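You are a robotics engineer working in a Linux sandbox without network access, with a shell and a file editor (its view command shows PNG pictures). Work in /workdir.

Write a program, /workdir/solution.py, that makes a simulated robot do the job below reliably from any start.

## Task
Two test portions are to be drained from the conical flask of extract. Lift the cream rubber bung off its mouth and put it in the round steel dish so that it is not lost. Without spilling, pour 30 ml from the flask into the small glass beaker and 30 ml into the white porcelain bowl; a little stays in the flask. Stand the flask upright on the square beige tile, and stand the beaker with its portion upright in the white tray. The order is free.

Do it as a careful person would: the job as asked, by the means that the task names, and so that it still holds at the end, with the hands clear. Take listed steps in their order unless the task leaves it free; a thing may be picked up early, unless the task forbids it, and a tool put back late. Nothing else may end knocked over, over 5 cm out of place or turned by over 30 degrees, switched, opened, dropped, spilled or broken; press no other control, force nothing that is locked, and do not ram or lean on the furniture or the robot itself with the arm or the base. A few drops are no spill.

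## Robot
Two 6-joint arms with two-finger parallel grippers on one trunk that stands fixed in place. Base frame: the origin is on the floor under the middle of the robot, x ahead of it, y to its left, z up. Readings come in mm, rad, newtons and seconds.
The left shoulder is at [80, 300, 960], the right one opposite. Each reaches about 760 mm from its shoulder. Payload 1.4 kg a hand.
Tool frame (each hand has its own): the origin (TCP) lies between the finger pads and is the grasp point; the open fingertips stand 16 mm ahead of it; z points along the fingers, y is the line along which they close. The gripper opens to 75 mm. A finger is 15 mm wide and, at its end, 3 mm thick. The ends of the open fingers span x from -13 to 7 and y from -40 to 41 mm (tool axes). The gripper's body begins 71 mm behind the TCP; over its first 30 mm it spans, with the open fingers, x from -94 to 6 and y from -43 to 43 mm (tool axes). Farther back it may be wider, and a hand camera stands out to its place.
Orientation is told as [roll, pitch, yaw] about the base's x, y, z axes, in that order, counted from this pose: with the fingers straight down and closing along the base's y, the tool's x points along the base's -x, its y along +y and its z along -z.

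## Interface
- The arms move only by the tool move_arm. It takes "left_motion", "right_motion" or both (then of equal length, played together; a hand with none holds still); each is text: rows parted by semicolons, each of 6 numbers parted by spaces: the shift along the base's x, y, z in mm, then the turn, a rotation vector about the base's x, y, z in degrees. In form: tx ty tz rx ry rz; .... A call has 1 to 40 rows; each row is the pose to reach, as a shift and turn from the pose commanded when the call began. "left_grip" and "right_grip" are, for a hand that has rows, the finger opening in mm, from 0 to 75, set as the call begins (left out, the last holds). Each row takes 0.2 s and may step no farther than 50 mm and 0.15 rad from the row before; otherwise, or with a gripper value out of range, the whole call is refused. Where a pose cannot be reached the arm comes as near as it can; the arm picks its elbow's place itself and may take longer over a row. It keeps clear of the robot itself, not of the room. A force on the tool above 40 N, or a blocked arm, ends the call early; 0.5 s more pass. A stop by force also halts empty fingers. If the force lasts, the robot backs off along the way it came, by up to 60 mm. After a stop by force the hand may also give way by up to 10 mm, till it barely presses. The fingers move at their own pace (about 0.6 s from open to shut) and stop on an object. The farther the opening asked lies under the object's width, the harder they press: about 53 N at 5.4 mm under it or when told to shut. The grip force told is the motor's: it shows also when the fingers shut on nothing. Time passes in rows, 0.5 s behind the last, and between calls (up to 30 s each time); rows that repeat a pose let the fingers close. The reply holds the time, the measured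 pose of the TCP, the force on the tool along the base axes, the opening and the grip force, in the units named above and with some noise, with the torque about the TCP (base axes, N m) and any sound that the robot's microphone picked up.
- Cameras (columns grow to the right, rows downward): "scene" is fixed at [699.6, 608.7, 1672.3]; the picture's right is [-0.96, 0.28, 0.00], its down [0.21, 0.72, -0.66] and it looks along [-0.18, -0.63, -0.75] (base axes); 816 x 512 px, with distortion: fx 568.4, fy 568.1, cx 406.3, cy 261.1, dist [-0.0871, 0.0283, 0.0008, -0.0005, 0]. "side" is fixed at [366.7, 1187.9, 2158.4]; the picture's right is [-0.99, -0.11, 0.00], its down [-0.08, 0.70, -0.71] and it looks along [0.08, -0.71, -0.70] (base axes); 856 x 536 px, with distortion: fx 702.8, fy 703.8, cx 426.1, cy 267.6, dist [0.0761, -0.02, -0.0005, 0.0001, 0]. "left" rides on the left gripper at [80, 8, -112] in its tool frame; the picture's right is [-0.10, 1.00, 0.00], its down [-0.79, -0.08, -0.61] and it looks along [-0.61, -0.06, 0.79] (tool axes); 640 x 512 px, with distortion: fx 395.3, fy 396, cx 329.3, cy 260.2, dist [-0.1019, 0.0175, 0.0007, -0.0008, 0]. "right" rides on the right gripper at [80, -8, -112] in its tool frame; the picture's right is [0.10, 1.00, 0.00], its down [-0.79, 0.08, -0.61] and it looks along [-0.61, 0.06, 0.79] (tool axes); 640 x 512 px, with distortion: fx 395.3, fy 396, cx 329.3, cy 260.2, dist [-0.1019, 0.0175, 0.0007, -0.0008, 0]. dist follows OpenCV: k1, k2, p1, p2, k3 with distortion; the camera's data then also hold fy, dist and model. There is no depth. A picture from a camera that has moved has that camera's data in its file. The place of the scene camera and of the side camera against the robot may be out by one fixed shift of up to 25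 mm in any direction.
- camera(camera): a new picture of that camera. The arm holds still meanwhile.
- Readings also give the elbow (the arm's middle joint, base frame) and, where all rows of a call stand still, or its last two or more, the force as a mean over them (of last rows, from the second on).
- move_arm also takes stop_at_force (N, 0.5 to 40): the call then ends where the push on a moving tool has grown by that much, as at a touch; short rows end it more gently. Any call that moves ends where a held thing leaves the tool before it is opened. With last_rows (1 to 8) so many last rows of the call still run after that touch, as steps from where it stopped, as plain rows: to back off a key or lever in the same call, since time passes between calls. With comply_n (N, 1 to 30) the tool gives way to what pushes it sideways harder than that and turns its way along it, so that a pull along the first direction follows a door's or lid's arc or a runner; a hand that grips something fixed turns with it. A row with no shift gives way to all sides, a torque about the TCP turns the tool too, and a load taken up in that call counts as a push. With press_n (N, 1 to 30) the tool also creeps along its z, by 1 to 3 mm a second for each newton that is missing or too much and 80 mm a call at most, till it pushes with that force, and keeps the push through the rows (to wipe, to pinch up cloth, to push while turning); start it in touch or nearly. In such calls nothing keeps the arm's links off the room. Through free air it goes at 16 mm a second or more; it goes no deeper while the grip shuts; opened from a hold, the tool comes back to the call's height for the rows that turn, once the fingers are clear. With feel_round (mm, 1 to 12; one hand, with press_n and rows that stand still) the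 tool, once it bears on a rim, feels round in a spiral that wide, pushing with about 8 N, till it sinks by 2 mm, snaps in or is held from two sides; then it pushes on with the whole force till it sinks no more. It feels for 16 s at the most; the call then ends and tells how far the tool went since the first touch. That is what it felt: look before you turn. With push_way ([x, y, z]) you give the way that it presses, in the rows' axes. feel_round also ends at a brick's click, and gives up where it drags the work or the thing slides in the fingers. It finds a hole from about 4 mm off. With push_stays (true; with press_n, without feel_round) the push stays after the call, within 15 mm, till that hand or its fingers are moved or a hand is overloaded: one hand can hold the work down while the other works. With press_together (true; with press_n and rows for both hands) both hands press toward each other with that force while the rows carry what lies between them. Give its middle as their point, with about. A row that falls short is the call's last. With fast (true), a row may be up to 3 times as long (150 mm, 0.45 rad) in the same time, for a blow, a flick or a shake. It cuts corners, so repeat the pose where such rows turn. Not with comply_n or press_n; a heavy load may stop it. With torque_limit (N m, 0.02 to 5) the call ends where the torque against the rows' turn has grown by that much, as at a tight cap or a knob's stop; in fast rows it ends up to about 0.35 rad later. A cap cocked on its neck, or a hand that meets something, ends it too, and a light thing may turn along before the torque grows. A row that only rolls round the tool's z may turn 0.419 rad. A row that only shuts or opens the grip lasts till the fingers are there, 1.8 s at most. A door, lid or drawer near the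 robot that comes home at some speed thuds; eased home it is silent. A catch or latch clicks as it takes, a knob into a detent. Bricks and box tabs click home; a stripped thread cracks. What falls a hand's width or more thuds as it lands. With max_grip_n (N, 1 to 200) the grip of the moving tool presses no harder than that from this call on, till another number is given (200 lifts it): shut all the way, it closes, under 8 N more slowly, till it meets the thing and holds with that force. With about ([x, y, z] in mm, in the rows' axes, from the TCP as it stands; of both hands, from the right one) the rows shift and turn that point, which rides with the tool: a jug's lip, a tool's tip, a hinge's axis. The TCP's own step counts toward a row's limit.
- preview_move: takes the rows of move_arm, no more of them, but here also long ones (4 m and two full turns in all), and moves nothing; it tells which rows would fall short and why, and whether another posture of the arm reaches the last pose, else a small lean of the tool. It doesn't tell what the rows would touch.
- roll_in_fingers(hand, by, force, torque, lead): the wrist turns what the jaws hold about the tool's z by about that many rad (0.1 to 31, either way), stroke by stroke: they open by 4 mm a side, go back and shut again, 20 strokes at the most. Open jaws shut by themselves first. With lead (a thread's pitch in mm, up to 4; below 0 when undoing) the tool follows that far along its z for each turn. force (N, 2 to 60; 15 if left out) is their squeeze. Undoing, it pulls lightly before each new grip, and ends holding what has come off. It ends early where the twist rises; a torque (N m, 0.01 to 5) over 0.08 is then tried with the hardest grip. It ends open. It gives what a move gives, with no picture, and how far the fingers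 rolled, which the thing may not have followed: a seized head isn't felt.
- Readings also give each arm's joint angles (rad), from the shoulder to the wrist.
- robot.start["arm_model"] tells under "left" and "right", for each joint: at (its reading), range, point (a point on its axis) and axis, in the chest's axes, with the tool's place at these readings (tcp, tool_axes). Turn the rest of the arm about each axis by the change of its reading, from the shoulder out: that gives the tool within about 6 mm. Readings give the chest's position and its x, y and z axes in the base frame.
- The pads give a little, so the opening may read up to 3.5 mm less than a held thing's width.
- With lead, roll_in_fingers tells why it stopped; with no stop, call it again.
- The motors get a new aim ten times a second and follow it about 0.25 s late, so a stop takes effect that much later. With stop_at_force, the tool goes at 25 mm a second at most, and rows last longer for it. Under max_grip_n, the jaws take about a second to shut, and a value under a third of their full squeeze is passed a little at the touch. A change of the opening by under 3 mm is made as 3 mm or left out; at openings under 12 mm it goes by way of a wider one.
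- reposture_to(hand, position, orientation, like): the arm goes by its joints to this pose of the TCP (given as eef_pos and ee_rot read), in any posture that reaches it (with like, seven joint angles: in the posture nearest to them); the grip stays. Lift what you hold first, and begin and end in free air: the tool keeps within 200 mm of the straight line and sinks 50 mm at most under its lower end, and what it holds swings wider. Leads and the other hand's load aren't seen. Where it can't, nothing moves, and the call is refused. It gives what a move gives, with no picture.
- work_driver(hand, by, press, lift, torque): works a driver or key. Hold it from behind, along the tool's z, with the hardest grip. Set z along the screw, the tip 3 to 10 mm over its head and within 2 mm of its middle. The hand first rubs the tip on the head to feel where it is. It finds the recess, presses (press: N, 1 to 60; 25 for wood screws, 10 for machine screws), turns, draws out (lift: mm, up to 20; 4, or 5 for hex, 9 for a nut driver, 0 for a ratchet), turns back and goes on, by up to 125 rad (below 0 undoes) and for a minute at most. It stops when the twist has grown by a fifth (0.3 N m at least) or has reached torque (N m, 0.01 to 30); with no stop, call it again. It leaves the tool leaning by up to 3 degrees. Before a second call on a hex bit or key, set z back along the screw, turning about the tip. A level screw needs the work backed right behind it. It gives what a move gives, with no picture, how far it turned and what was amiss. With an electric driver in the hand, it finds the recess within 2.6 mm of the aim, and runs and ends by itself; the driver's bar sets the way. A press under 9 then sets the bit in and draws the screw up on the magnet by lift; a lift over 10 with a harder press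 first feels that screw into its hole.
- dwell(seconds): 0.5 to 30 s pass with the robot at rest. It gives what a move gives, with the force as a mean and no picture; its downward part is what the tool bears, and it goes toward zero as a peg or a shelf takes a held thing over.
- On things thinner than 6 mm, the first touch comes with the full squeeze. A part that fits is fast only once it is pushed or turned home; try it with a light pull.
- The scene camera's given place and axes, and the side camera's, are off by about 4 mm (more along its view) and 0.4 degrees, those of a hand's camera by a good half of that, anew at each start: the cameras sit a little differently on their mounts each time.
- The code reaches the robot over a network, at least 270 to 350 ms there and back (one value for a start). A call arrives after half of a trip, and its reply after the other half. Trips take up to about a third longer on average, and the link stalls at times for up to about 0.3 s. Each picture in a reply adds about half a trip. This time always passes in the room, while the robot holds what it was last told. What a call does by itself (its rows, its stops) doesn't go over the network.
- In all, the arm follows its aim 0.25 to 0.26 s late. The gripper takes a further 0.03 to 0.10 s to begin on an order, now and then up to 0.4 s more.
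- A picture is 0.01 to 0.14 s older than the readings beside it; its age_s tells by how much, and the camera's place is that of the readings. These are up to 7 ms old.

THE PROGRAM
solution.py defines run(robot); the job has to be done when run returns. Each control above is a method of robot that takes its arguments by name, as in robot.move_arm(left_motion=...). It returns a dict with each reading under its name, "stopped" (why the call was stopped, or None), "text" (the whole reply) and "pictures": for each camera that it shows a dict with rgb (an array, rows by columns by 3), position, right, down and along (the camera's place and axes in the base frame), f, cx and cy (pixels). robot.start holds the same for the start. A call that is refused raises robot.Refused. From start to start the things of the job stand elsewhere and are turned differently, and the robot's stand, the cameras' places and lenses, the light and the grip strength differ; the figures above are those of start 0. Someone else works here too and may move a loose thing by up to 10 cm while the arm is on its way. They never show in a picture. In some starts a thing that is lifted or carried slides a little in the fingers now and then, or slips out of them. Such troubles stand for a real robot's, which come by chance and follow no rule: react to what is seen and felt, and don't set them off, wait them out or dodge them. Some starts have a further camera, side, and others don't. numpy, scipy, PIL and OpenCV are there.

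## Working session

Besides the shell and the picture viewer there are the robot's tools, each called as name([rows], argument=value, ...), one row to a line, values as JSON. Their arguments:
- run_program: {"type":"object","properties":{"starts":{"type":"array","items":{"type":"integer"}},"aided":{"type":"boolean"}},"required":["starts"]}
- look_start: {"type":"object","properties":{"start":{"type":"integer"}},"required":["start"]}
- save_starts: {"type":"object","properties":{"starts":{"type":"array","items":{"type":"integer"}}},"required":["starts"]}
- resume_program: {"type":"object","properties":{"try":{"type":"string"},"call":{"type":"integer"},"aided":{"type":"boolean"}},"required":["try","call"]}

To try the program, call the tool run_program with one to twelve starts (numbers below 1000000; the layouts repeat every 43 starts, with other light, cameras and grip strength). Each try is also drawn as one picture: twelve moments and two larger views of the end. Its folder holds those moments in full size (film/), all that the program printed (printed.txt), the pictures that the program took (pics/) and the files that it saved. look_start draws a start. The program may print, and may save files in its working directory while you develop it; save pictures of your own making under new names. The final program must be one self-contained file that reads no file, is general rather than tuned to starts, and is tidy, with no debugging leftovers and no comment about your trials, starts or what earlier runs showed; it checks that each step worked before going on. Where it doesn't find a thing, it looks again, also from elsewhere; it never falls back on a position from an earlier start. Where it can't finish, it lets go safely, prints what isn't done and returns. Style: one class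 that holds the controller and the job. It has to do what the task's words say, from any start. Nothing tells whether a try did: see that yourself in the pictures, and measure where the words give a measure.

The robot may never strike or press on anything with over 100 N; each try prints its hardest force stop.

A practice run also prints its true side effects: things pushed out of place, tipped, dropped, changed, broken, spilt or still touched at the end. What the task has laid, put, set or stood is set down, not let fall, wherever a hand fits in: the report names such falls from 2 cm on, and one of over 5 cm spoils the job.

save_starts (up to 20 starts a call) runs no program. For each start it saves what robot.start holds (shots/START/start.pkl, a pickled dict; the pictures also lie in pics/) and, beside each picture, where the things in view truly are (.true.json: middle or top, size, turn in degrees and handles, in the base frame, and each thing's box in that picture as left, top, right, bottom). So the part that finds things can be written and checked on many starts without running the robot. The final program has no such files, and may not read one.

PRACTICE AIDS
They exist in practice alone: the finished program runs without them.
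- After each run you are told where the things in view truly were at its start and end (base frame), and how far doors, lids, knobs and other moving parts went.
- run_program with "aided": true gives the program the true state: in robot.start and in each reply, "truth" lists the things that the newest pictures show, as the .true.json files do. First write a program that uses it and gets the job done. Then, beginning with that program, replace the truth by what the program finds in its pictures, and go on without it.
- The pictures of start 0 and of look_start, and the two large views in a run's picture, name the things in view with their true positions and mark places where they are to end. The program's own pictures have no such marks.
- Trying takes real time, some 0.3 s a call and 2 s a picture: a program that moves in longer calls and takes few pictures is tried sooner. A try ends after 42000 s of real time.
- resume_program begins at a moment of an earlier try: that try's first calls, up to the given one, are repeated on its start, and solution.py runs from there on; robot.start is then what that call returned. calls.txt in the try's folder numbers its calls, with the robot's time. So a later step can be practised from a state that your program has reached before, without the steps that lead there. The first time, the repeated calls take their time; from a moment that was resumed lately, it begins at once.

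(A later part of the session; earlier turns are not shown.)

```bash
cd /workdir; cat src/p3_move.py
```

```text
    # ------------------------------------------------------------ moving

    def solve(self, hand, goal, seed=None, slack=0.0):
        """True joint angles that put the tool at goal with room left for the joints' lag, or None."""
        arm = self.arms[hand]
        angles, reached = solve_arm(arm, goal @ np.linalg.inv(self.offset(hand)),
                                    self.angles(hand) if seed is None else seed)
        read = angles - self.state[self.slot[hand + " joints"]]
        told = read + self.sag(hand, angles, arm.weight)
        low, high = arm.limits.T
        inside = all(((value > low + slack) & (value < high - slack)).all() for value in (angles, read, told))
        return angles if reached and inside else None

    def solve_all(self, hand, goals, seed=None, slack=0.0):
        """The joint path through a row of poses, or None."""
        path = []
        for goal in goals:
            seed = self.solve(hand, goal, seed, slack)
            if seed is None:
                return None
            path.append(seed)
        return path

    def sag(self, hand, angles, weight):
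        """How far the joints give under the weight (N) of what the hand holds."""
        arm = self.arms[hand]
        if not weight or not arm.held:
            return np.zeros(6)
        tool, points, axes = chain(arm, angles)
        centre = apply(tool @ self.in_hand(arm.held), UP * 0.33 * BULK[arm.held][-1][1])
        return (np.cross(centre - points, UP * weight) * axes).sum(1) / STIFFNESS

    def swept(self, hand, path, carried=None):
        """Balls that cover the arm and its load, (name, grip), along a joint path."""
        name = self.arms[hand].held
        name, grip = carried or (name, name and self.in_hand(name))
        balls = []
        for angles in path:
            tool, points, _ = chain(self.arms[hand], angles)
            tool = tool @ self.offset(hand)
            balls += [moved_balls(tool, hand_balls(held_width(name, grip) if name else 75)), link_balls(points)]
            if name:
                balls.append(moved_balls(tool @ grip, thing_balls(name)))
        return np.vstack(balls)

    def room(self, hand, path, ignore=(), carried=None):
        """The least distance from the arm and its load to anything else, along a joint path."""
        name = carried[0] if carried else self.arms[hand].held
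        balls = self.swept(hand, path, carried)
        distances = [np.inf if "bench" in ignore else (balls[:, 2] - balls[:, 3]).min() - self.bench()]
        for other in self.anchor:
            if other != name and other not in ignore and not self.holder(other):
                topped = other == "flask" and self.capped
                distances.append(ball_distance(other, self.where(other), balls, topped * BUNG_HEIGHT))
        if "arm" not in ignore:
            other = HANDS[hand == "left"]
            distances.append(apart(balls, self.swept(other, [self.angles(other)])) - ARM_GAP)
        return min(distances)

    def send(self, hand, aims, **options):
        """Have an arm's motors follow a row of joint angles, as the readings count them."""
        arm = self.arms[hand]
        for first in range(0, len(aims), 40):
            origin, part = chain(arm, arm.aim)[0], aims[first:first + 40]
            rows = [gap(chain(arm, aim)[0], origin) / [1, 1, 1, DEG, DEG, DEG] for aim in part]
            before = self.readings(hand)
            self.reply = self.robot.move_arm(
                **{hand + "_motion": ";".join(" ".join(f"{value:.3f}" for value in row) for row in rows)}, **options)
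            self.loosen(hand + " joints", 0.3 * DEG * np.sqrt(np.linalg.norm(self.readings(hand) - before)))
            self.loosen(hand, np.array([1, 1, 1, 0, 0, 0]) * np.sqrt(np.linalg.norm(self.readings(hand) - before)))
            short = self.reply["stopped"] or any("out of reach" in key for key in self.reply)
            arm.aim = self.readings(hand) if short else part[-1]
            if short and "now the measured" not in self.reply["text"]:
                arm.aim = arm.aim + self.sag(hand, self.angles(hand), arm.weight)
            if arm.held and (self.opening(hand) < 15 or "left the tool" in str(self.reply["stopped"])):
                name = arm.held
                self.release(hand, None)
                self.unsure.add(name)
                raise InterruptedError(f"the {name} slipped out of the fingers")
            if short:
                return False
        return True

    def release(self, hand, support):
        """Take in that a hand's thing now stands on a support, right under where it was held."""
        arm = self.arms[hand]
        self.support[arm.held] = support
        self.put(arm.held, self.where(arm.held)[:3, 3], 0, 3)
        arm.held, arm.weight = None, 0.0

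    def follow(self, hand, path, weight=None, rest=2, **options):
        """Go through true joint angles, aiming ahead for the load and the friction; whether the tool got there.

        With weight, the load that the arm is to bear changes to that on the way.
        """
        arm, last = self.arms[hand], self.angles(hand)
        error = last - self.readings(hand)
        excess = arm.aim - self.readings(hand) - self.sag(hand, last, arm.weight)
        play = np.clip(excess, -FRICTION, FRICTION)
        bias = excess - play
        weights = np.linspace(arm.weight, arm.weight if weight is None else weight, len(path) + 1)[1:]
        aims = []
        for angles, load in zip(path, weights):
            play = np.clip(play + 3 * (angles - last), -FRICTION, FRICTION)
            bias = bias * np.exp(-np.abs(angles - last).max() / 0.5)
            aim = angles - error + self.sag(hand, angles, load) + play + bias
            aims.append(np.clip(aim, *(arm.limits + [-0.025, 0.025]).T))
            last = angles
        arm.weight = weights[-1]
        sent = self.send(hand, aims + aims[-1:] * rest, **options)
        return sent and np.linalg.norm(gap(chain(arm, last)[0], chain(arm, self.angles(hand))[0])[:3]) < 25

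    def run_path(self, hand, path, speed=None, **options):
        """Follow a joint path at a pace that suits what the hand holds."""
        speed = speed or (14 if self.arms[hand].held else 26)
        return self.follow(hand, paced(self.arms[hand], [self.angles(hand)] + list(path), speed), **options)

    def straight(self, hand, goal, speed=8, **options):
        """Go the short way to a pose nearby."""
        path = self.solve_all(hand, swing(self.arms[hand].points[0], self.tool(hand), goal))
        return path is not None and self.run_path(hand, path, speed, **options)

    def settle(self, hand, goal, within=1.5):
        """Correct the tool's pose until it is within so many mm of goal; gives what is left."""
        for attempt in range(4):
            error = gap(goal, self.tool(hand))
            left = max(np.linalg.norm(error[:3]), 150 * np.linalg.norm(error[3:]))
            angles = self.solve(hand, goal)
            if left < within or attempt == 3 or angles is None:
                return left
            self.follow(hand, np.linspace(self.angles(hand), angles, 3 + int(left / 10))[1:])

    def route(self, hand, goal, margin=15, ignore=()):
        """A joint path to goal that keeps clear of everything, or None."""
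        base, start = self.arms[hand].points[0], self.tool(hand)
        end = self.solve(hand, goal)
        if end is None:
            return None
        here, there = (self.room(hand, [angles], ignore) - 2 for angles in (self.angles(hand), end))
        margin = min(margin, here, max(there, 3))

        def drawn_back(frame, height, pull):
            out = (frame[:3, 3] - base) * [1, 1, 0]
            pull = np.clip(np.linalg.norm(out) - 330, 0, pull)
            return shifted(frame, UP * max(self.bench() + height - frame[2, 3], 0) - pull * out / np.linalg.norm(out))

        for height in (0, 100, 120, 140, 190, 240, 290, 340):
            for pull in (0, 60, 130, 220):
                stops = [start, drawn_back(start, height, pull), drawn_back(goal, height, pull), goal]
                path = self.solve_all(hand, [frame for a, b in zip(stops, stops[1:]) for frame in swing(base, a, b)])
                if path is not None and self.room(hand, path, ignore) >= margin:
                    return path
        return None

    def travel(self, hand, goal, **options):
        """Go to a pose by a clear way."""
        path = self.route(hand, goal, **options)
        return path is not None and self.run_path(hand, path)

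    def grip(self, hand, opening, force=200):
        """Move the fingers while the arm keeps still; gives the opening that they stop at."""
        rows = 6 if opening == 0 else 3
        self.send(hand, [self.arms[hand].aim] * rows, **{hand + "_grip": opening}, max_grip_n=force)
        return self.opening(hand)

    def heading(self, hand, point):
        """The direction from an arm's first joint to a point."""
        return np.arctan2(*(np.asarray(point)[1::-1] - self.arms[hand].points[0][1::-1]))

    def rest_pose(self, hand):
        """Drawn back from the bench, with the hand's camera on the things."""
        side = 1 if hand == "left" else -1
        return pose([330, 285 * side, self.bench() + 235], pointing(-20 * DEG * side, 52 * DEG))

    def withdraw(self, hand):
        """Take an arm out of the way; with a load, back over where that stood."""
        arm, goal = self.arms[hand], self.rest_pose(hand)
        if arm.held:
            goal = self.lifted(arm.origin[1] @ np.linalg.inv(self.in_hand(arm.held)))
        return np.linalg.norm(gap(goal, self.tool(hand))[:3]) < 20 or self.travel(hand, goal)

    def vantage(self, hand, point, distance, elevation, turn=0.0):
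        """The pose from which a hand's camera has a point in the clear part of its picture."""
        heading = self.heading(hand, point) + turn
        axes = pointing(heading, elevation + 19 * DEG)
        return pose(point - distance * pointing(heading, elevation)[:, 2] - axes @ self.arms[hand].mount[:3, 3], axes)

    def survey(self):
        """Draw the arms back and find all the things, looking from further places if need be."""
        for hand in HANDS:
            self.withdraw(hand)
        views = [self.take_view(camera) for camera in self.fixed + list(HANDS)]
        for view in views[-2:]:
            self.check_mount(view)
        self.discover(views)
        for turn, dip in ((15, 62), (-25, 62), (0, 42), (-35, 45)):
            if not self.unsure:
                break
            for hand, side in zip(HANDS, (1, -1)):
                frame = self.rest_pose(hand)
                self.travel(hand, pose(frame[:3, 3], pointing((turn - 20) * DEG * side, dip * DEG)))
            self.discover([self.take_view(camera) for camera in self.fixed + list(HANDS)])
        if self.unsure:
            raise RuntimeError("could not find the " + " and the ".join(sorted(self.unsure)))
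```

```bash
cd /workdir; cat src/p4_job.py
```

```text
    # ------------------------------------------------------------ picking and placing

    def spot(self, name):
        """The middle of a thing's foot; None stands for the bench."""
        if name is None:
            return UP * self.bench()
        if name == "bung" and self.capped:
            return self.spot("flask") + UP * FLASK_HEIGHT
        return self.where(name)[:3, 3]

    def stands_on(self, name):
        return "flask" if name == "bung" and self.capped else self.support[name]

    def seed(self, hand, point):
        """Joint angles from which to solve for a pose near a point."""
        return np.array([self.heading(hand, point), 0.9, 1.6, -0.3, np.pi / 2, 0.0])

    def clear_path(self, hand, goals, margin, ignore=(), carried=None, slack=SLACK):
        """Whether an arm reaches a row of poses and keeps a margin to all else, the other arm aside."""
        path = self.solve_all(hand, goals, self.seed(hand, goals[0][:3, 3]), slack)
        return path is not None and self.room(hand, path, ("arm", *ignore), carried) >= margin

    def inspect(self, hand, name):
        """Look at a thing from close by, if the hand can get there."""
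        top = self.spot(name) + UP * BULK[name][-1][1]
        point = top - UP * 0.6 * (top[2] - self.bench())
        for distance, elevation in ((280, 38), (330, 30), (330, 48), (400, 30), (480, 25)):
            if self.travel(hand, self.vantage(hand, point, distance, elevation * DEG), margin=30):
                break
        return self.look(hand)

    def stays(self, name, *hands, least=GONE):
        """Look; whether a thing is seen to stand where it did."""
        before, views = self.spot(name), self.look(*hands)
        return name is None or (self.presence(views, name)[0] > least and np.linalg.norm(self.spot(name) - before) < 12)

    def look_again(self, name):
        """Take both arms out of the way, and look all over the bench for a thing that has been moved."""
        for hand in HANDS:
            self.withdraw(hand)
        views = self.look(*HANDS)
        if self.find(views, name, WORK_AREA, max(self.presence(views, name)[0] + 0.15, SEEN.get(name, 0.45))):
            self.fuse(views, [name])

    def locate(self, hand, name):
        """Look for a thing that has left the hand, on whatever it may have come to stand; whether it is found."""
        places = {None: around(self.spot(name), 260)}
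        for support in ("dish", "flask", "tile") if name == "bung" else ("tile", "tray"):
            places[support] = around(self.spot(support), 18 if support == "flask" else 1.7 * BULK[support][0][0])
        self.unsure.add(name)
        views = self.inspect(hand, name)
        for _ in range(2):
            leads = []
            for support, area in places.items():
                self.support[name] = support
                leads.append((*self.search(views, name, area), support))
            for score, spot, _, support in sorted(leads, key=lambda lead: -lead[0]):
                if score < 0.75 * SEEN[name]:
                    break
                self.support[name] = support
                self.put(name, spot, 0, 5)
                views = self.inspect(hand, name)
                if self.find(views, name, around(spot, 15), SEEN[name]):
                    self.fuse(views, [name])
                    return True
            self.withdraw(hand)
            views = self.look(*HANDS)
        self.support[name] = None
        return False

    @staticmethod
    def grip_of(hold):
        """The pose that a thing has in the tool's frame when it is taken with this hold."""
        height, short, dip = hold
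        return np.linalg.inv(backed(pose(UP * height, pointing(0, dip * DEG)), short))

    @staticmethod
    def standoff(goal):
        return shifted(backed(goal, 62), UP * 12)

    @staticmethod
    def lifted(goal):
        return shifted(backed(goal, 8), UP * 40)

    def grasp_pose(self, name, heading, hold):
        return pose(self.spot(name), UP * heading) @ np.linalg.inv(self.grip_of(hold))

    def plan_grasp(self, hand, name, suits=None, ignore=(), least=7):
        """A way (heading, hold) for a hand to take a thing, or None; suits tells which grips will do."""
        ignore = [name, *ignore] + ["flask"] * (self.stands_on(name) == "flask")
        verdicts = {}
        for margin in sorted({14, 7, least}, reverse=True):
            turns = (0, -15, 15, -30, 30, -45, 45, -60, 60) if margin >= 7 else (0, -5, 5, -10, 10, -20, 20, -30, 30)
            for turn in turns:
                for hold in GRASPS[name].holds:
                    heading = self.heading(hand, self.spot(name)) + turn * DEG
                    goal = self.grasp_pose(name, heading, hold)
                    stops = [backed(goal, min(7 - margin, 3)), backed(goal, 30), self.standoff(goal), self.lifted(goal)]
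                    if verdicts.get(hold, True) and self.clear_path(hand, stops, margin, ignore):
                        verdicts[hold] = suits is None or suits(self.grip_of(hold))
                        if verdicts[hold]:
                            return heading, hold
        return None

    def close_in(self, hand, name, way, mark):
        """Ease the open fingers round a thing from its standoff, as long as the mark stays in place."""
        for distance in (20, 0, None):
            if not self.stays(mark, hand):
                return False
            goals = [backed(self.grasp_pose(name, *way), short) for short in range(4)]
            goal = next((goal for goal in goals if self.solve(hand, goal) is not None), goals[0])
            if distance is not None and not self.straight(hand, backed(goal, distance)):
                return False
        return self.settle(hand, goal) < 5

    def reach_for(self, hand, name, suits):
        """Bring the open fingers round a thing, following it if it is moved meanwhile."""
        mark = "flask" if self.stands_on(name) == "flask" else name
        for _ in range(4):
            if self.presence(self.inspect(hand, name), mark)[0] > GONE:
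                way = self.plan_grasp(hand, name, suits, least=2)
                if way is None:
                    return False
                if self.travel(hand, self.standoff(self.grasp_pose(name, *way))):
                    if self.close_in(hand, name, way, mark):
                        return True
                    self.straight(hand, self.standoff(self.tool(hand)))
            self.look_again(mark)
        return False

    def pick(self, hand, name, suits=None):
        """Take a thing and lift it a little; suits tells which grips will do for what follows."""
        arm, grasp = self.arms[hand], GRASPS[name]
        if self.opening(hand) < 70:
            self.grip(hand, 75)
        if not self.reach_for(hand, name, suits):
            return False
        width = self.grip(hand, 0, grasp.force)
        tool, spot, support = self.tool(hand), self.spot(name), self.stands_on(name)
        grip = np.linalg.inv(tool) @ pose(spot, UP * np.arctan2(tool[1, 2], tool[0, 2]))
        grip[1, 3] -= apply(grip, UP * np.linalg.inv(grip)[2, 3])[1]
        if not well_gripped(name, grip, width, support == "flask"):
            self.let_go(hand)
            raise InterruptedError(f"the fingers missed the {name}")
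        arm.held, arm.grip, arm.origin = name, grip, (support, tool @ grip)
        self.capped = self.capped and name != "bung"
        self.restart(name, grip, [1.5, 0.4, 1.5, 1e-3, 0.02, 0.01])
        self.follow(hand, [self.angles(hand)] * 4, weight=0.8 * grasp.weight, rest=0)
        if not self.straight(hand, self.lifted(tool), speed=6, weight=grasp.weight):
            self.straight(hand, tool, speed=3, weight=0.0)
            self.release(hand, support)
            self.let_go(hand)
            raise InterruptedError(f"the {name} did not come up freely")
        self.look(hand)
        self.check_hold(hand)
        return True

    def check_hold(self, hand):
        """Break off the step if the held thing no longer sits in the fingers as it was taken."""
        arm = self.arms[hand]
        if slippage(arm.grip, self.in_hand(arm.held)) > 1:
            raise InterruptedError(f"the {arm.held} slid in the fingers")

    def let_go(self, hand):
        """Open the fingers and draw them away from what they held."""
        self.grip(hand, 75)
        self.straight(hand, self.standoff(self.tool(hand)))

    def plan_stand(self, hand, name, grip, spots, ignore=()):
        """A pose on one of the spots in which a thing with this grip can be stood, or None."""
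        for margin in (14, 7):
            for spot in spots:
                for turn in (0, -15, 15, -30, 30, -45, 45):
                    frame = pose(spot, UP * (self.heading(hand, spot) + turn * DEG))
                    goal = frame @ np.linalg.inv(grip)
                    empty = [backed(goal, -4), self.standoff(goal)]
                    if (self.clear_path(hand, empty, margin, [name, *ignore], (None, None))
                            and self.clear_path(hand, [self.lifted(goal)], margin, ignore, (name, grip))):
                        return frame
        return None

    def spots_on(self, support, name):
        """Places for a thing well inside the tile or the tray, the middle first."""
        frame = self.where(support)
        slack = np.array(HALF_SIDES[support]) - BULK[name][0][0] - (14 if support == "tile" else 28)
        grid = [np.array([a, b]) * slack for a in (0, -0.5, 0.5, -1, 1) for b in (0, -0.5, 0.5, -1, 1)]
        return [apply(frame, np.r_[offset, FLOORS[support]]) for offset in sorted(grid, key=np.linalg.norm)]

    def lower(self, hand, support, frame):
        """Ease the held thing down into a pose on a support and let go of it there, unless that moves."""
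        name, base = self.arms[hand].held, self.spot(support)

        def goal(height):
            return shifted(frame, self.spot(support) - base + UP * height) @ np.linalg.inv(self.in_hand(name))

        if not self.stays(support, *HANDS):
            return False
        self.straight(hand, goal(9), speed=6)
        if self.stays(support, hand):
            self.settle(hand, goal(5), within=2)
            self.straight(hand, goal(-3), speed=1.5, weight=0.0)
            if self.spot(name)[2] - frame[2, 3] < 12:
                self.release(hand, support)
                self.let_go(hand)
                return True
        self.straight(hand, self.lifted(self.tool(hand)), speed=6, weight=0.85 * GRASPS[name].weight)
        return False

    def stand(self, hand, support, spots=None):
        """Stand the held thing upright on the tile or the tray, or else on one of some spots of the bench."""
        name = self.arms[hand].held
        for _ in range(4):
            places = self.spots_on(support, name) if spots is None else spots
            frame = self.plan_stand(hand, name, self.in_hand(name), places)
            if frame is None:
                return False
            arrived = self.travel(hand, self.lifted(frame @ np.linalg.inv(self.in_hand(name))))
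            if arrived and self.lower(hand, support, frame):
                return True
            if support:
                self.look_again(support)
        return False

    def set_down(self, hand):
        """Put whatever a hand holds back where it was taken from, or else where it belongs."""
        arm = self.arms[hand]
        if arm.held == "bung":
            return self.stow_bung(hand)
        support, frame = arm.origin
        if np.linalg.norm(self.spot(arm.held) - frame[:3, 3]) < 60 and self.lower(hand, support, frame):
            return True
        return (self.stand(hand, support, [frame[:3, 3]]) or self.stand(hand, GOALS[arm.held])
                or self.stand(hand, None, self.free_spots(arm.held, self.look(*HANDS))))

    def over_dish(self, grip, axes, height):
        """The tool's pose that has the bung's lowest point at a height over the middle of the dish."""
        balls = moved_balls(pose(turn=axes) @ grip, thing_balls("bung"))
        ahead = 4 * rotation(UP * np.arctan2(axes[1, 2], axes[0, 2]))[:, 0]
        return pose(self.spot("dish") + ahead + UP * (height - (balls[:, 2] - balls[:, 3]).min()), axes)

    def plan_stow(self, hand, grip):
        """Tool axes with which a hand can reach into the dish with the bung, or None."""
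        for turn in (0, -20, 20, -40, 40):
            for dip in (46, 54, 62, 72):
                axes = pointing(self.heading(hand, self.spot("dish")) + turn * DEG, dip * DEG)
                goals = [self.over_dish(grip, axes, height) for height in (12, 65)]
                if self.clear_path(hand, goals, 9, ["dish"], (None, None)):
                    return axes
        return None

    def stow_bung(self, hand):
        """Set the held bung down in the dish."""
        grip = self.in_hand("bung")
        for _ in range(4):
            axes = self.plan_stow(hand, grip)
            arrived = axes is not None and self.travel(hand, self.over_dish(grip, axes, 65))
            if not (arrived and self.stays("dish", *HANDS)):
                self.look_again("dish")
                continue
            self.straight(hand, self.over_dish(grip, axes, 26))
            self.look(hand)
            self.settle(hand, self.over_dish(grip, axes, 16))
            self.straight(hand, self.over_dish(grip, axes, 5), speed=2, weight=0.0)
            above = shifted(self.tool(hand), UP * 65)
            self.release(hand, "dish")
            self.grip(hand, 48)
            self.straight(hand, above)
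            self.grip(hand, 75)
            return True
        return False

    @staticmethod
    def attempt(step):
        """Do a step as far as it goes; a thing that slips ends it."""
        try:
            step()
        except InterruptedError as trouble:
            print(f"{trouble}; taking it anew")

    def carry(self, hand, name, deliver, suits=None):
        """Try to pick a thing up and deliver it. Either way the hand ends empty and the thing is seen to stand."""
        arm = self.arms[hand]
        self.withdraw(HANDS[hand == "left"])
        self.attempt(lambda: self.pick(hand, name, suits) and deliver())
        if arm.held:
            self.attempt(lambda: self.set_down(hand))
        if arm.held:
            raise RuntimeError(f"found no way to set the {name} down")
        if self.opening(hand) < 70:
            self.let_go(hand)
        if name not in self.anchor:
            return
        in_place = name not in self.unsure and self.presence(self.inspect(hand, name), name)[0] > SEEN[name] - 0.12
        if not in_place and not self.locate(hand, name):
            raise RuntimeError(f"the {name} is not to be seen standing anywhere")
```

```bash
cd /workdir; cat src/p5_pour.py src/p6_work.py
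```

```text
    # ------------------------------------------------------------ pouring

    def pour_pose(self, plan, tilt, grip=None):
        """The tool's pose for a tilt of the flask, with the lip as low over the vessel as the hand allows."""
        grip = self.in_hand("flask") if grip is None else grip
        radius, rim = BULK[plan.vessel][0]
        axes = rotation(UP * plan.heading) @ rotation([0, tilt, 0]) @ rotation(-UP * plan.side)
        lip = UP * (rim + max(0, 205 * np.cos(tilt) - 6)) - SETBACK[plan.vessel] * rotation(UP * plan.heading)[:, 0]
        flask = pose(lip - axes @ [LIP_RADIUS * np.cos(plan.side), LIP_RADIUS * np.sin(plan.side), FLASK_HEIGHT], axes)
        tool = flask @ np.linalg.inv(grip)
        x, y, z, size = np.vstack([moved_balls(tool, hand_balls(held_width("flask", grip))),
                                   moved_balls(flask, thing_balls("flask"))]).T
        floor = np.clip(rim - 2 * (np.hypot(x, y) - size - radius - 2), 5, rim) + RIM_GAP
        return shifted(tool, self.spot(plan.vessel) + UP * (max((floor + size - z).max(), 0) + plan.rise))

    def pour_poses(self, plan, grip=None):
        """Poses along the whole of a pour."""
        return [self.pour_pose(plan, tilt, grip) for tilt in (*WAY_TILTS, LAST_TILT[plan.vessel])]

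    def fall(self, plan, grip):
        """How high the lip is over the vessel's rim while the extract runs."""
        mouth = apply(self.pour_pose(plan, LAST_TILT[plan.vessel] - 5 * DEG, grip) @ grip, UP * FLASK_HEIGHT)
        return mouth[2] - LIP_RADIUS - self.spot(plan.vessel)[2] - BULK[plan.vessel][0][1]

    def pour_plans(self, vessel, grip, margin=6, highest=40):
        """The ways to tip the flask over a vessel that the right arm can follow to the end, the best first."""
        ahead = self.heading("right", self.spot(vessel))
        kinds = [SimpleNamespace(vessel=vessel, heading=0, side=side * DEG, rise=rise)
                 for side in POUR_SIDES for rise in (0, 5, 11, 18)]
        for kind in kinds:
            kind.fall = self.fall(kind, grip)
            kind.flaw = 0.025 * kind.fall + 0.15 * (kind.side < 0)
        for kind in sorted(kinds, key=lambda kind: kind.flaw):
            for turn in (0, 12, -12, 25, -25, 40, -40, 55, -55) if kind.fall <= highest else ():
                plan = SimpleNamespace(**{**vars(kind), "heading": ahead + kind.side + turn * DEG})
                if self.clear_path("right", self.pour_poses(plan, grip), margin, [vessel], ("flask", grip), POUR_SLACK):
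                    yield plan

    def lookouts(self, plan, grip):
        """Poses from which the left hand's camera can read the level during a pour, as (flaw, pose), best first."""
        goals = self.pour_poses(plan, grip)
        path = self.solve_all("right", goals, self.seed("right", goals[0][:3, 3]))
        busy, blocking = (self.swept("right", part, ("flask", grip)) for part in (path, path[-2:]))
        target = self.spot(plan.vessel) + UP * 17
        if plan.vessel == "bowl":
            blocking = np.vstack([blocking, moved_balls(self.where("beaker"), thing_balls("beaker"))])
        wall = ring(24 if plan.vessel == "beaker" else 33, 0, 0, 36)
        choices = []
        for distance in (260, 300, 350, 420):
            for rank, elevation in enumerate(WATCH_ANGLES[plan.vessel]):
                for turn in range(-75, 46, 15):
                    goal = self.vantage("left", target, distance, elevation * DEG, turn * DEG)
                    eye = (goal @ self.arms["left"].mount)[:3, 3]
                    side = facing(wall, eye - target)
                    read = wall[side > 0.7 if plan.vessel == "beaker" else side < 0.2, :3] + target
                    choices.append((distance / 1000 + 0.05 * rank - in_sight(eye, read, blocking).mean() + 0.74, goal))
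        for flaw, goal in sorted(choices, key=lambda choice: choice[0]):
            angles = self.solve("left", goal, self.seed("left", goal[:3, 3]), SLACK) if flaw < 0.7 else None
            if angles is not None and self.room("left", [angles], ["arm", "flask"]) > 25:
                balls = self.swept("left", [angles])
                if apart(balls, busy) > ARM_GAP + 8 and not ((balls[:, 0] > 610) & (balls[:, 1] > 260)).any():
                    yield flaw, goal

    def plan_pour(self, vessel, grip):
        """Ways to pour into a vessel with a good view of its level, the best first."""
        ranked = []
        for plan in islice(self.pour_plans(vessel, grip), 16):
            if len(ranked) > 2 and min(flaw for flaw, _ in ranked) < plan.flaw + 0.15:
                break
            ranked += [(flaw + plan.flaw, plan) for flaw, _ in islice(self.lookouts(plan, grip), 1)]
        return [plan for _, plan in sorted(ranked, key=lambda entry: entry[0])]

    def take_position(self, vessel, tried):
        """Hold the flask upright over a vessel, with the left hand's camera on it; gives the plan, or None."""
        for _ in range(5):
            self.withdraw("left")
            grip = self.in_hand("flask")
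            plans = self.plan_pour(vessel, grip)
            if not plans:
                return None
            plan = plans[tried % len(plans)]
            lookouts = [goal for _, goal in islice(self.lookouts(plan, grip), 8)]
            arrived = self.travel("right", self.pour_pose(plan, 0))
            stayed = self.stays(vessel, *HANDS)
            self.check_hold("right")
            if arrived and stayed:
                arrived = any(self.travel("left", goal) for goal in lookouts)
                stayed = self.stays(vessel, *HANDS)
            if not stayed:
                self.look_again(vessel)
                continue
            plan.path = self.solve_all("right", self.pour_poses(plan))
            if arrived and plan.path is not None:
                return plan
            tried += 1
        return None

    def tilt(self):
        return np.arccos(np.clip(self.where("flask")[2, 2], -1, 1))

    def tip(self, plan, tilt, speed):
        """Tip the flask about its lip."""
        tilts = np.linspace(self.tilt(), tilt, int(abs(tilt - self.tilt()) / (4 * DEG)) + 2)[1:]
        path = self.solve_all("right", [self.pour_pose(plan, value) for value in tilts])
        return path is not None and self.run_path("right", path, speed)

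    def tip_on(self, plan, tilt, step):
        """Tip the flask a little further. The motors' aims move on as they are, so no joint turns back."""
        path = self.solve_all("right", [self.pour_pose(plan, tilt), self.pour_pose(plan, tilt + step)])
        aim = self.arms["right"].aim
        return path is not None and self.send("right", [aim + share * (path[1] - path[0]) for share in (0.3, 0.7, 1)])

    def tip_back(self, plan):
        """Cut off the stream and right the flask, if need be along the joint path that was planned."""
        self.tip(plan, max(self.tilt() - 25 * DEG, 0), 18)
        if not self.tip(plan, 0, 22):
            self.run_path("right", [angles for angles, tilt in zip(plan.path, WAY_TILTS) if tilt <= self.tilt()][::-1])

    def gauge(self, vessel):
        """What a vessel holds (ml), as the left hand's camera reads it."""
        view = self.take_view("left")
        frame = self.relative(view, vessel)
        edges = contour(vessel, np.linalg.inv(frame)[:3, 3], filled=True)
        return volume(vessel, liquid_level(view, vessel, fitted(view, edges, frame)))

    def lean(self, plan):
        """Tip the flask to where it is about to run; whether it and the vessel are then where they should be."""
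        for short, speed, least in ((28, 18, GONE), (12, 10, -1)):
            arrived = self.tip(plan, self.brink - short * DEG, speed)
            stayed = self.stays(plan.vessel, *HANDS, least=least)
            self.check_hold("right")
            if not (arrived and stayed):
                return False
        return True

    def dose(self, plan):
        """Tip on, step by step, until what the vessel holds and what is on its way make a portion.

        Each step frees some more extract, which takes seconds to run out. The gauge corrects this reckoning.
        """
        vessel, rate = plan.vessel, YIELD[plan.vessel]
        before = amount = self.portions[vessel]
        tilt = min(self.brink + 0.4 * (PORTION - amount) / rate - 0.4 * DEG, MOST_TILT[vessel])
        tipped, astir = self.tip(plan, tilt, 10), False
        for _ in range(16):
            for glance in range(7):
                coming = max(self.tilt() - self.brink, 0) * rate
                run = coming * (0.28 if glance else 0.45)
                reading = self.gauge(vessel)
                astir = astir or abs(reading - before) > 0.8
                if reading < LEAST_READING[vessel]:
                    error = min(LEAST_READING[vessel] + max(ASTIR[vessel], 0) - amount - run, 0)
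                else:
                    error = reading + astir * ASTIR[vessel] - amount - run
                amount += run + 0.45 * np.clip(error, -6, 8)
                self.portions[vessel] = amount
                self.brink += run / rate
                if amount + 0.5 * (coming - run) > PORTION - 0.6:
                    self.brink = min(self.brink, self.tilt())
                    return
                if glance >= 2 and amount + coming - run < PORTION:
                    break
            wanted = np.clip(0.75 * (PORTION + 1 - amount - coming + run), 2, 8.5)
            step = min(wanted / rate, MOST_TILT[vessel] - tilt)
            if not tipped or step < 0.1 * DEG or not self.tip_on(plan, tilt, step):
                return
            tilt += step

    def pour(self, vessel):
        """Pour a portion into a vessel, check it at rest and top it up; whether that is done."""
        arm, plan = self.arms["right"], None
        self.brink = min(self.brink, FIRST_TILT + 1.5 * DEG + sum(self.portions[name] / YIELD[name] for name in YIELD))
        for tried in range(4):
            plan = plan or self.take_position(vessel, tried)
            if plan is None:
                break
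            before = self.portions[vessel]
            try:
                ready = self.lean(plan)
                if ready:
                    self.dose(plan)
            finally:
                if arm.held:
                    arm.weight -= 0.01 * (self.portions[vessel] - before)
                    self.tip_back(plan)
            if not ready:
                plan = None
                continue
            self.reply = self.robot.dwell(seconds=3)
            self.portions[vessel] = np.median([self.gauge(vessel) for _ in range(3)])
            if self.portions[vessel] > PORTION - 3 or self.brink > MOST_TILT[vessel] - 0.5 * DEG:
                self.due.remove(vessel)
                break
        self.withdraw("left")
        return vessel not in self.due

    def drain(self):
        """Pour what is due from the held flask, then stand it on the tile."""
        return all(self.pour(vessel) for vessel in list(self.due)) and self.stand("right", "tile")

    # ------------------------------------------------------------ making room

    def pours_with(self, grip):
        """Whether the right hand, holding the flask so, can do the pours that are due and reach the tile."""
        for vessel in self.due:
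            plans = islice(self.pour_plans(vessel, grip, 8, 14), 6)
            if not any(next(self.lookouts(plan, grip), None) for plan in plans):
                return False
        return self.plan_stand("right", "flask", grip, self.spots_on("tile", "flask")) is not None

    def hand_for_bung(self, ignore=()):
        """A hand that can take the bung and reach into the dish with it, or None."""
        for hand in ("right", "left"):
            if self.plan_grasp(hand, "bung", lambda grip: self.plan_stow(hand, grip) is not None, ignore):
                return hand
        return None

    def flask_at_hand(self, suits=None, ignore=()):
        """Whether the bung can be taken, if it is still on, and then the flask by the right hand."""
        return ((not self.capped or self.hand_for_bung(ignore) is not None)
                and self.plan_grasp("right", "flask", suits, ignore) is not None)

    def fits_tray(self, grip):
        return self.plan_stand("left", "beaker", grip, self.spots_on("tray", "beaker")) is not None

    def workable(self):
        return (self.flask_at_hand(self.pours_with)
                and self.plan_grasp("left", "beaker", self.fits_tray, ["flask"]) is not None)

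    def bare(self, views, spot, radius):
        """Whether some picture shows nothing but the dark bench round a spot."""
        disc = np.vstack([ring(share * radius, 0, 0, 48)[:, :3] for share in np.linspace(0.1, 1, 16)]) + spot
        for view in views:
            pixels = project(view, apply(np.linalg.inv(self.eye(view)), disc))
            if sample(view.clear, pixels).mean() > 0.97 and sample(view.brightness, pixels).max() < -0.7:
                return True
        return False

    def free_spots(self, name, views):
        """Bare places on the bench for a thing, the nearest first."""
        (near, _), (right, left) = WORK_AREA
        spots = np.array([[x, y, self.bench()] for x in range(near + 100, 780, 25)
                          for y in range(right + 200, left - 200, 25)])
        radius = BULK[name][0][0]
        for other in set(STANDING) - {name}:
            spots = spots[footprint_distance(other, self.where(other), spots) > radius + 25]
        distances = np.linalg.norm(spots - self.spot(name), axis=1)
        spots = spots[distances > 35][np.argsort(distances[distances > 35])]
        return [spot for spot in spots if self.bare(views, spot, radius + 10)]

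    def holds_if(self, name, spot, test):
        """The outcome of a test, were a thing standing at spot."""
        anchor = self.anchor[name]
        self.anchor[name] = shifted(anchor, spot - self.spot(name))
        outcome = test()
        self.anchor[name] = anchor
        return outcome

    def shift_thing(self, name, test):
        """Move a thing to the nearest bare place where the test holds, with either hand."""
        hands = ([hand for hand in HANDS if self.plan_grasp(hand, name)]
                 or [hand for hand in HANDS if self.plan_grasp(hand, name, least=3)])
        for spot in self.free_spots(name, self.look(*HANDS)) if hands else ():
            if not all(self.holds_if(name, spot + shift, test) for shift in ([0, 0, 0], [8, 8, 0], [-8, -8, 0])):
                continue
            for hand in sorted(hands, key=lambda hand: np.linalg.norm(self.spot(name) - self.arms[hand].points[0])):
                def suits(grip):
                    return self.plan_stand(hand, name, grip, [spot]) is not None

                if self.plan_grasp(hand, name, suits, least=3):
                    self.carry(hand, name, lambda: self.stand(hand, None, [spot]), suits)
                    self.withdraw(hand)
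                    return True
        return False

    def arrange(self):
        """Move the flask into the right hand's reach and the beaker out of its way, as far as needed."""
        def flask_free():
            return any(self.plan_grasp(hand, "flask") for hand in HANDS)

        for _ in range(4):
            if self.workable():
                return
            for hand in HANDS:
                self.withdraw(hand)
            if self.flask_at_hand(None, ["beaker"]) and self.shift_thing("beaker", self.workable):
                continue
            if not flask_free() and self.shift_thing("beaker", flask_free):
                continue
            if not (self.shift_thing("flask", self.workable) or self.shift_thing("flask", self.flask_at_hand)):
                return

    # ------------------------------------------------------------ the job

    def placed(self, name):
        """Whether a thing was last seen standing where it belongs, with all its foot."""
        goal = GOALS[name]
        if self.support[name] != goal or self.holder(name) or name in self.unsure:
            return False
        return name == "bung" or footprint_distance(goal, self.where(goal), self.spot(name)) < 4 - BULK[name][0][0]

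    def undone(self):
        """What is still to do, in words."""
        return ([f"the {name} is not in its place on the {GOALS[name]}" for name in GOALS if not self.placed(name)]
                + [f"the {vessel} holds {amount:.0f} ml" for vessel, amount in self.portions.items()
                   if abs(amount - PORTION) > 4])

    def unstop(self):
        for _ in range(4):
            if self.capped and not self.hand_for_bung():
                self.arrange()
            hand = self.hand_for_bung() or "right"
            self.carry(hand, "bung", lambda: self.stow_bung(hand))
            if self.placed("bung"):
                del self.anchor["bung"]
                return

    def share_out(self):
        for _ in range(4):
            if self.capped or self.support["bung"] == "flask":
                return
            if self.due:
                self.arrange()
            self.carry("right", "flask", self.drain, self.pours_with)
            if self.placed("flask") and not self.due:
                return

    def serve(self):
        for _ in range(4):
            self.carry("left", "beaker", lambda: self.stand("left", "tray"), self.fits_tray)
            if self.placed("beaker"):
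                return

    def clear_hands(self):
        for hand in HANDS:
            if self.arms[hand].held:
                self.attempt(lambda: self.set_down(hand))
            if not self.arms[hand].held:
                self.withdraw(hand)

    def work(self):
        """Do the job, step by step; a step that can't be done is told and left."""
        for step in (self.survey, self.unstop, self.share_out, self.serve, self.clear_hands):
            stuck = step != self.survey and (self.unsure - {"bung"} or any(arm.held for arm in self.arms.values()))
            try:
                if step == self.clear_hands or not stuck:
                    step()
            except (RuntimeError, self.robot.Refused) as trouble:
                print(f"given up: {trouble}")
        amounts = " and ".join(f"{amount:.0f} ml in the {vessel}" for vessel, amount in self.portions.items())
        print("not done: " + "; ".join(self.undone()) if self.undone() else f"done, with {amounts}")
```

```bash
cd /workdir; cat tools/x_job.py; cat tools/dev.py | head -150; cat tools/sum.sh; ls runs | tail -14
```

```text
DROP={21:'way',30:'way',18:'way'}
MOVE={1:('flask','dish','beaker','tray'),8:('flask2','bowl','tile','beaker2'),22:('dish','bowl','tile','tray'),37:('flask','beaker','beaker2')}
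def script(j):
    n=layout(j.robot); j.log('layout',n); d=DROP.get(n); todo=set(MOVE.get(n,())); rng=np.random.default_rng(n)
    if d:
        def stow(hand):
            del j.stow_bung
            if d=='way':
                g=j.in_hand('bung'); p=j.route(hand,j.over_dish(g,j.plan_stow(hand,g),65)); j.run_path(hand,p[:int(len(p)*0.55)])
            j.log('DROP'); j.grip(hand,50); j.grip(hand,0)
        j.stow_bung=stow; j.survey(); j.unstop(); j.log(j.undone()); print(j.undone()); return
    def corrupt(key):
        if key not in todo: return
        todo.remove(key); name=key.rstrip('2'); p=j.spot(name)
        for _ in range(300):
            a=rng.uniform(2,4.3) if key in('flask','flask2','beaker2') else rng.uniform(0,6.28); s=rng.uniform(25,70)*np.array([np.cos(a),np.sin(a),0])
            if all(footprint_distance(o,j.where(o),p+s)>BULK[name][0][0] for o in STANDING if o!=name) and 480<(p+s)[0]<740: break
        j.anchor[name]=shifted(j.anchor[name],s); j.log('CORRUPT',key,s.round())
    def hook(meth,f,after=False):
        g=getattr(j,meth)
        def h(*a,**k):
            if not after: f(*a)
            r=g(*a,**k)
            if after: f(*a)
            return r
        setattr(j,meth,h)
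    if todo:
        pg=j.plan_grasp
        def plan_grasp(hand,name,*a,**k):
            if k.get('least')==2: corrupt({'bung':'flask','flask':'flask2','beaker':'beaker2'}[name])
            return pg(hand,name,*a,**k)
        j.plan_grasp=plan_grasp
        hook('stow_bung',lambda *a:corrupt('dish')); hook('take_position',lambda v,*a:corrupt(v)); hook('stand',lambda h,s,*a:corrupt(s))
    j.work()


# ======================= development harness
import json,pickle,time,copy,traceback,os
NAMES={'dish':'steel weighing dish','flask':'conical flask','beaker':'small beaker','bowl':'evaporating dish','tile':'cooling tile','tray':'enamel tray','bung':'rubber bung'}
class Rec:
    def __init__(s,robot):
        s.r=robot; s.start=robot.start; s.Refused=getattr(robot,'Refused',Exception); s.calls=[]; s.npic=0; s.truth={}; s.t=0; s.note(s.start)
        if len(s.start.get('pictures',{}))<3: s.start=pickle.load(open('/workdir/shots/0/start.pkl','rb'))
    def note(s,r):
        for t in r.get('truth') or []: s.truth[t['name']]=t
        s.t=r.get('t',s.t)
    def __getattr__(s,name):
        f=getattr(s.r,name)
        def g(**k):
            if len(s.calls)>1500: raise SystemExit('too many calls')
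            r=f(**k); s.note(r); s.npic+=name=='camera'
            s.calls.append((name,k,{a:({c:{x:y for x,y in p.items() if x!='rgb'} for c,p in b.items()} if a=='pictures' else b) for a,b in r.items()},time.time())); return r
        return g
def layout(robot):
    T={t['name']:t for t in robot.start.get('truth') or []}
    for n in range(40):
        for t in json.load(open(f'/workdir/shots/{n}/pics/000_scene.true.json'))['things']:
            if t['name']=='conical flask' and 'conical flask' in T and np.linalg.norm(np.subtract(t['centre'],T[t['name']]['centre']))<2: return n
class Dev(Job):
    def __init__(s,robot):
        Job.__init__(s,robot); s.snaps=[]; s.logf=open('log.txt','w'); s.t0=time.time(); s.depth=0; s.tag=''
    def log(s,*a):
        print('%4d %6.1f #%d p%d'%(time.time()-s.t0,s.robot.t,len(s.robot.calls),s.robot.npic),' '*s.depth,*a,file=s.logf,flush=True)
    def take_view(s,camera):
        v=Job.take_view(s,camera)
        s.snaps.append(dict(k=s.robot.npic,call=len(s.robot.calls),camera=camera,tag=s.tag,t=s.robot.t,truth=copy.deepcopy(s.robot.truth),
            job=copy.deepcopy({k:x for k,x in s.__dict__.items() if k not in('robot','snaps','logf','reply','random') and not callable(x)}),reply={k:x for k,x in s.reply.items() if k!='pictures'}))
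        return v
    def errors(s):
        out=''
        for n in s.anchor:
            t=s.robot.truth.get(NAMES[n])
            if t:
                F=s.where(n); c=apply(F,UP*BULK[n][-1][1]/2); out+=' %s%s'%(n[:2]+n[-1],(c-t['centre']).round().astype(int).tolist())
                if s.holder(n): out+=' tilt %.1f/%s'%(np.degrees(np.arccos(F[2,2])),t.get('tilt'))
        return out.replace(', ',',')
    def look(s,*h):
        V=Job.look(s,*h); held=[(x,a) for x,a in s.arms.items() if a.held]
        s.log('look',''.join(x[0] for x in h),s.errors(),'|',' '.join('%s %.2f'%(n[:2]+n[-1],s.presence(V,n)[0]) for n in s.anchor),*['slip %.1f'%slippage(a.grip,s.in_hand(a.held)) for x,a in held]); return V
    def gauge(s,v):
        t=s.tilt()/DEG if s.holder('flask') else 0; s.tag='gauge %s %.1f'%(v,t); k=len(s.snaps)
        try: r=super().gauge(v)
        finally: s.tag=''
        x=''; T=s.robot.truth.get(NAMES['flask']); V=s.robot.truth.get(NAMES[v])
        if T and V and t>60:
            F=s.where('flask'); d=F[:3,2]*[1,1,0]; d/=np.linalg.norm(d); m=np.subtract(T['centre'],V['centre'])+69*F[:3,2]; x='lip %d %d %d'%(m@d,np.cross(d,m)[2],m[2]-16.5-BULK[v][0][1]/2)
        s.log('GAUGE',v,'%.1f/%s'%(t,T and T.get('tilt')),'%.1f'%r,'est %.1f'%s.portions[v],'snap',k,x); return r
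    def attempt(s,step):
        def g():
            try: step()
            except InterruptedError as e: s.log('TROUBLE',e); raise
        Job.attempt(g)
    def send(s,hand,aims,**o):
        r=Job.send(s,hand,aims,**o)
        if not r: s.log('SHORT',s.reply['stopped'],[k for k in s.reply if 'reach' in k])
        return r
    def save(s): pickle.dump(dict(snaps=s.snaps,calls=s.robot.calls),open('rec.pkl','wb'))
def traced(cls,names):
    for nm in names:
        def mk(nm,f):
            def g(s,*a,**k):
                s.depth+=1
                try: r=f(s,*a,**k)
                finally: s.depth-=1
                x=''
                if a and isinstance(a[0],str) and a[0] in HANDS:
                    T=s.tool(a[0]); x='%s dip %.0f w %.1f'%(T[:3,3].round().astype(int).tolist(),-np.degrees(np.arcsin(T[2,2])),s.opening(a[0]))
                    if len(a)>1 and np.shape(a[1])==(4,4): e=gap(a[1],T); x+=' err %s %.1f'%(e[:3].round(1).tolist(),np.degrees(np.linalg.norm(e[3:])))
                if nm=='take_position' and r: x=str(r)[9:].replace('np.float64','').split('path')[0]
                s.log(nm,*[y for y in a if isinstance(y,str)],'->',round(float(r),1) if isinstance(r,(float,np.floating)) else r if isinstance(r,(bool,np.bool_,type(None))) else '.',x); return r
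            return g
        if hasattr(cls,nm): setattr(cls,nm,mk(nm,getattr(cls,nm)))
traced(Dev,['travel','straight','settle','reach_for','grip','pick','stand','lower','set_down','locate','look_again','stow_bung','tip','arrange','shift_thing','survey','pour','take_position','carry'])
def main(robot):
    job=(WRAP(Dev) if 'WRAP' in globals() else Dev)(Rec(robot))
    try: script(job)
    except Exception: job.log(traceback.format_exc()); print(traceback.format_exc()[-600:])
    finally: job.log('end'); job.save()
cd /workdir
for d in runs/$1_*; do echo "== ${d#runs/} $(head -1 $d/log.txt | awk '{print $5,$6}') real $(tail -1 $d/log.txt | awk '{print $1}')"
grep -E 'GAUGE|TROUBLE|SHORT|locate|look_again|CORRUPT|shift_thing|Traceback|set_down|(reach_for|stand|lower|pour) .*False' $d/log.txt | awk '$5=="GAUGE" {split($7,a,"/"); if (a[1]<20) {if (n++%3==1) printf "%s@%s lip %s est %s REST %s; ", $6, t, l, e, $8} else {t=$7; e=$10; l=$14","$15","$16}; next} {printf "%s %s %s %s %s %s; ",$4,$5,$6,$7,$8,$9} END {print ""}'; done
017_start88
018_start0
019_start111
019_start44
019_start51
019_start61
019_start64
019_start65
019_start68
019_start71
019_start73
019_start74
019_start76
019_start80
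```

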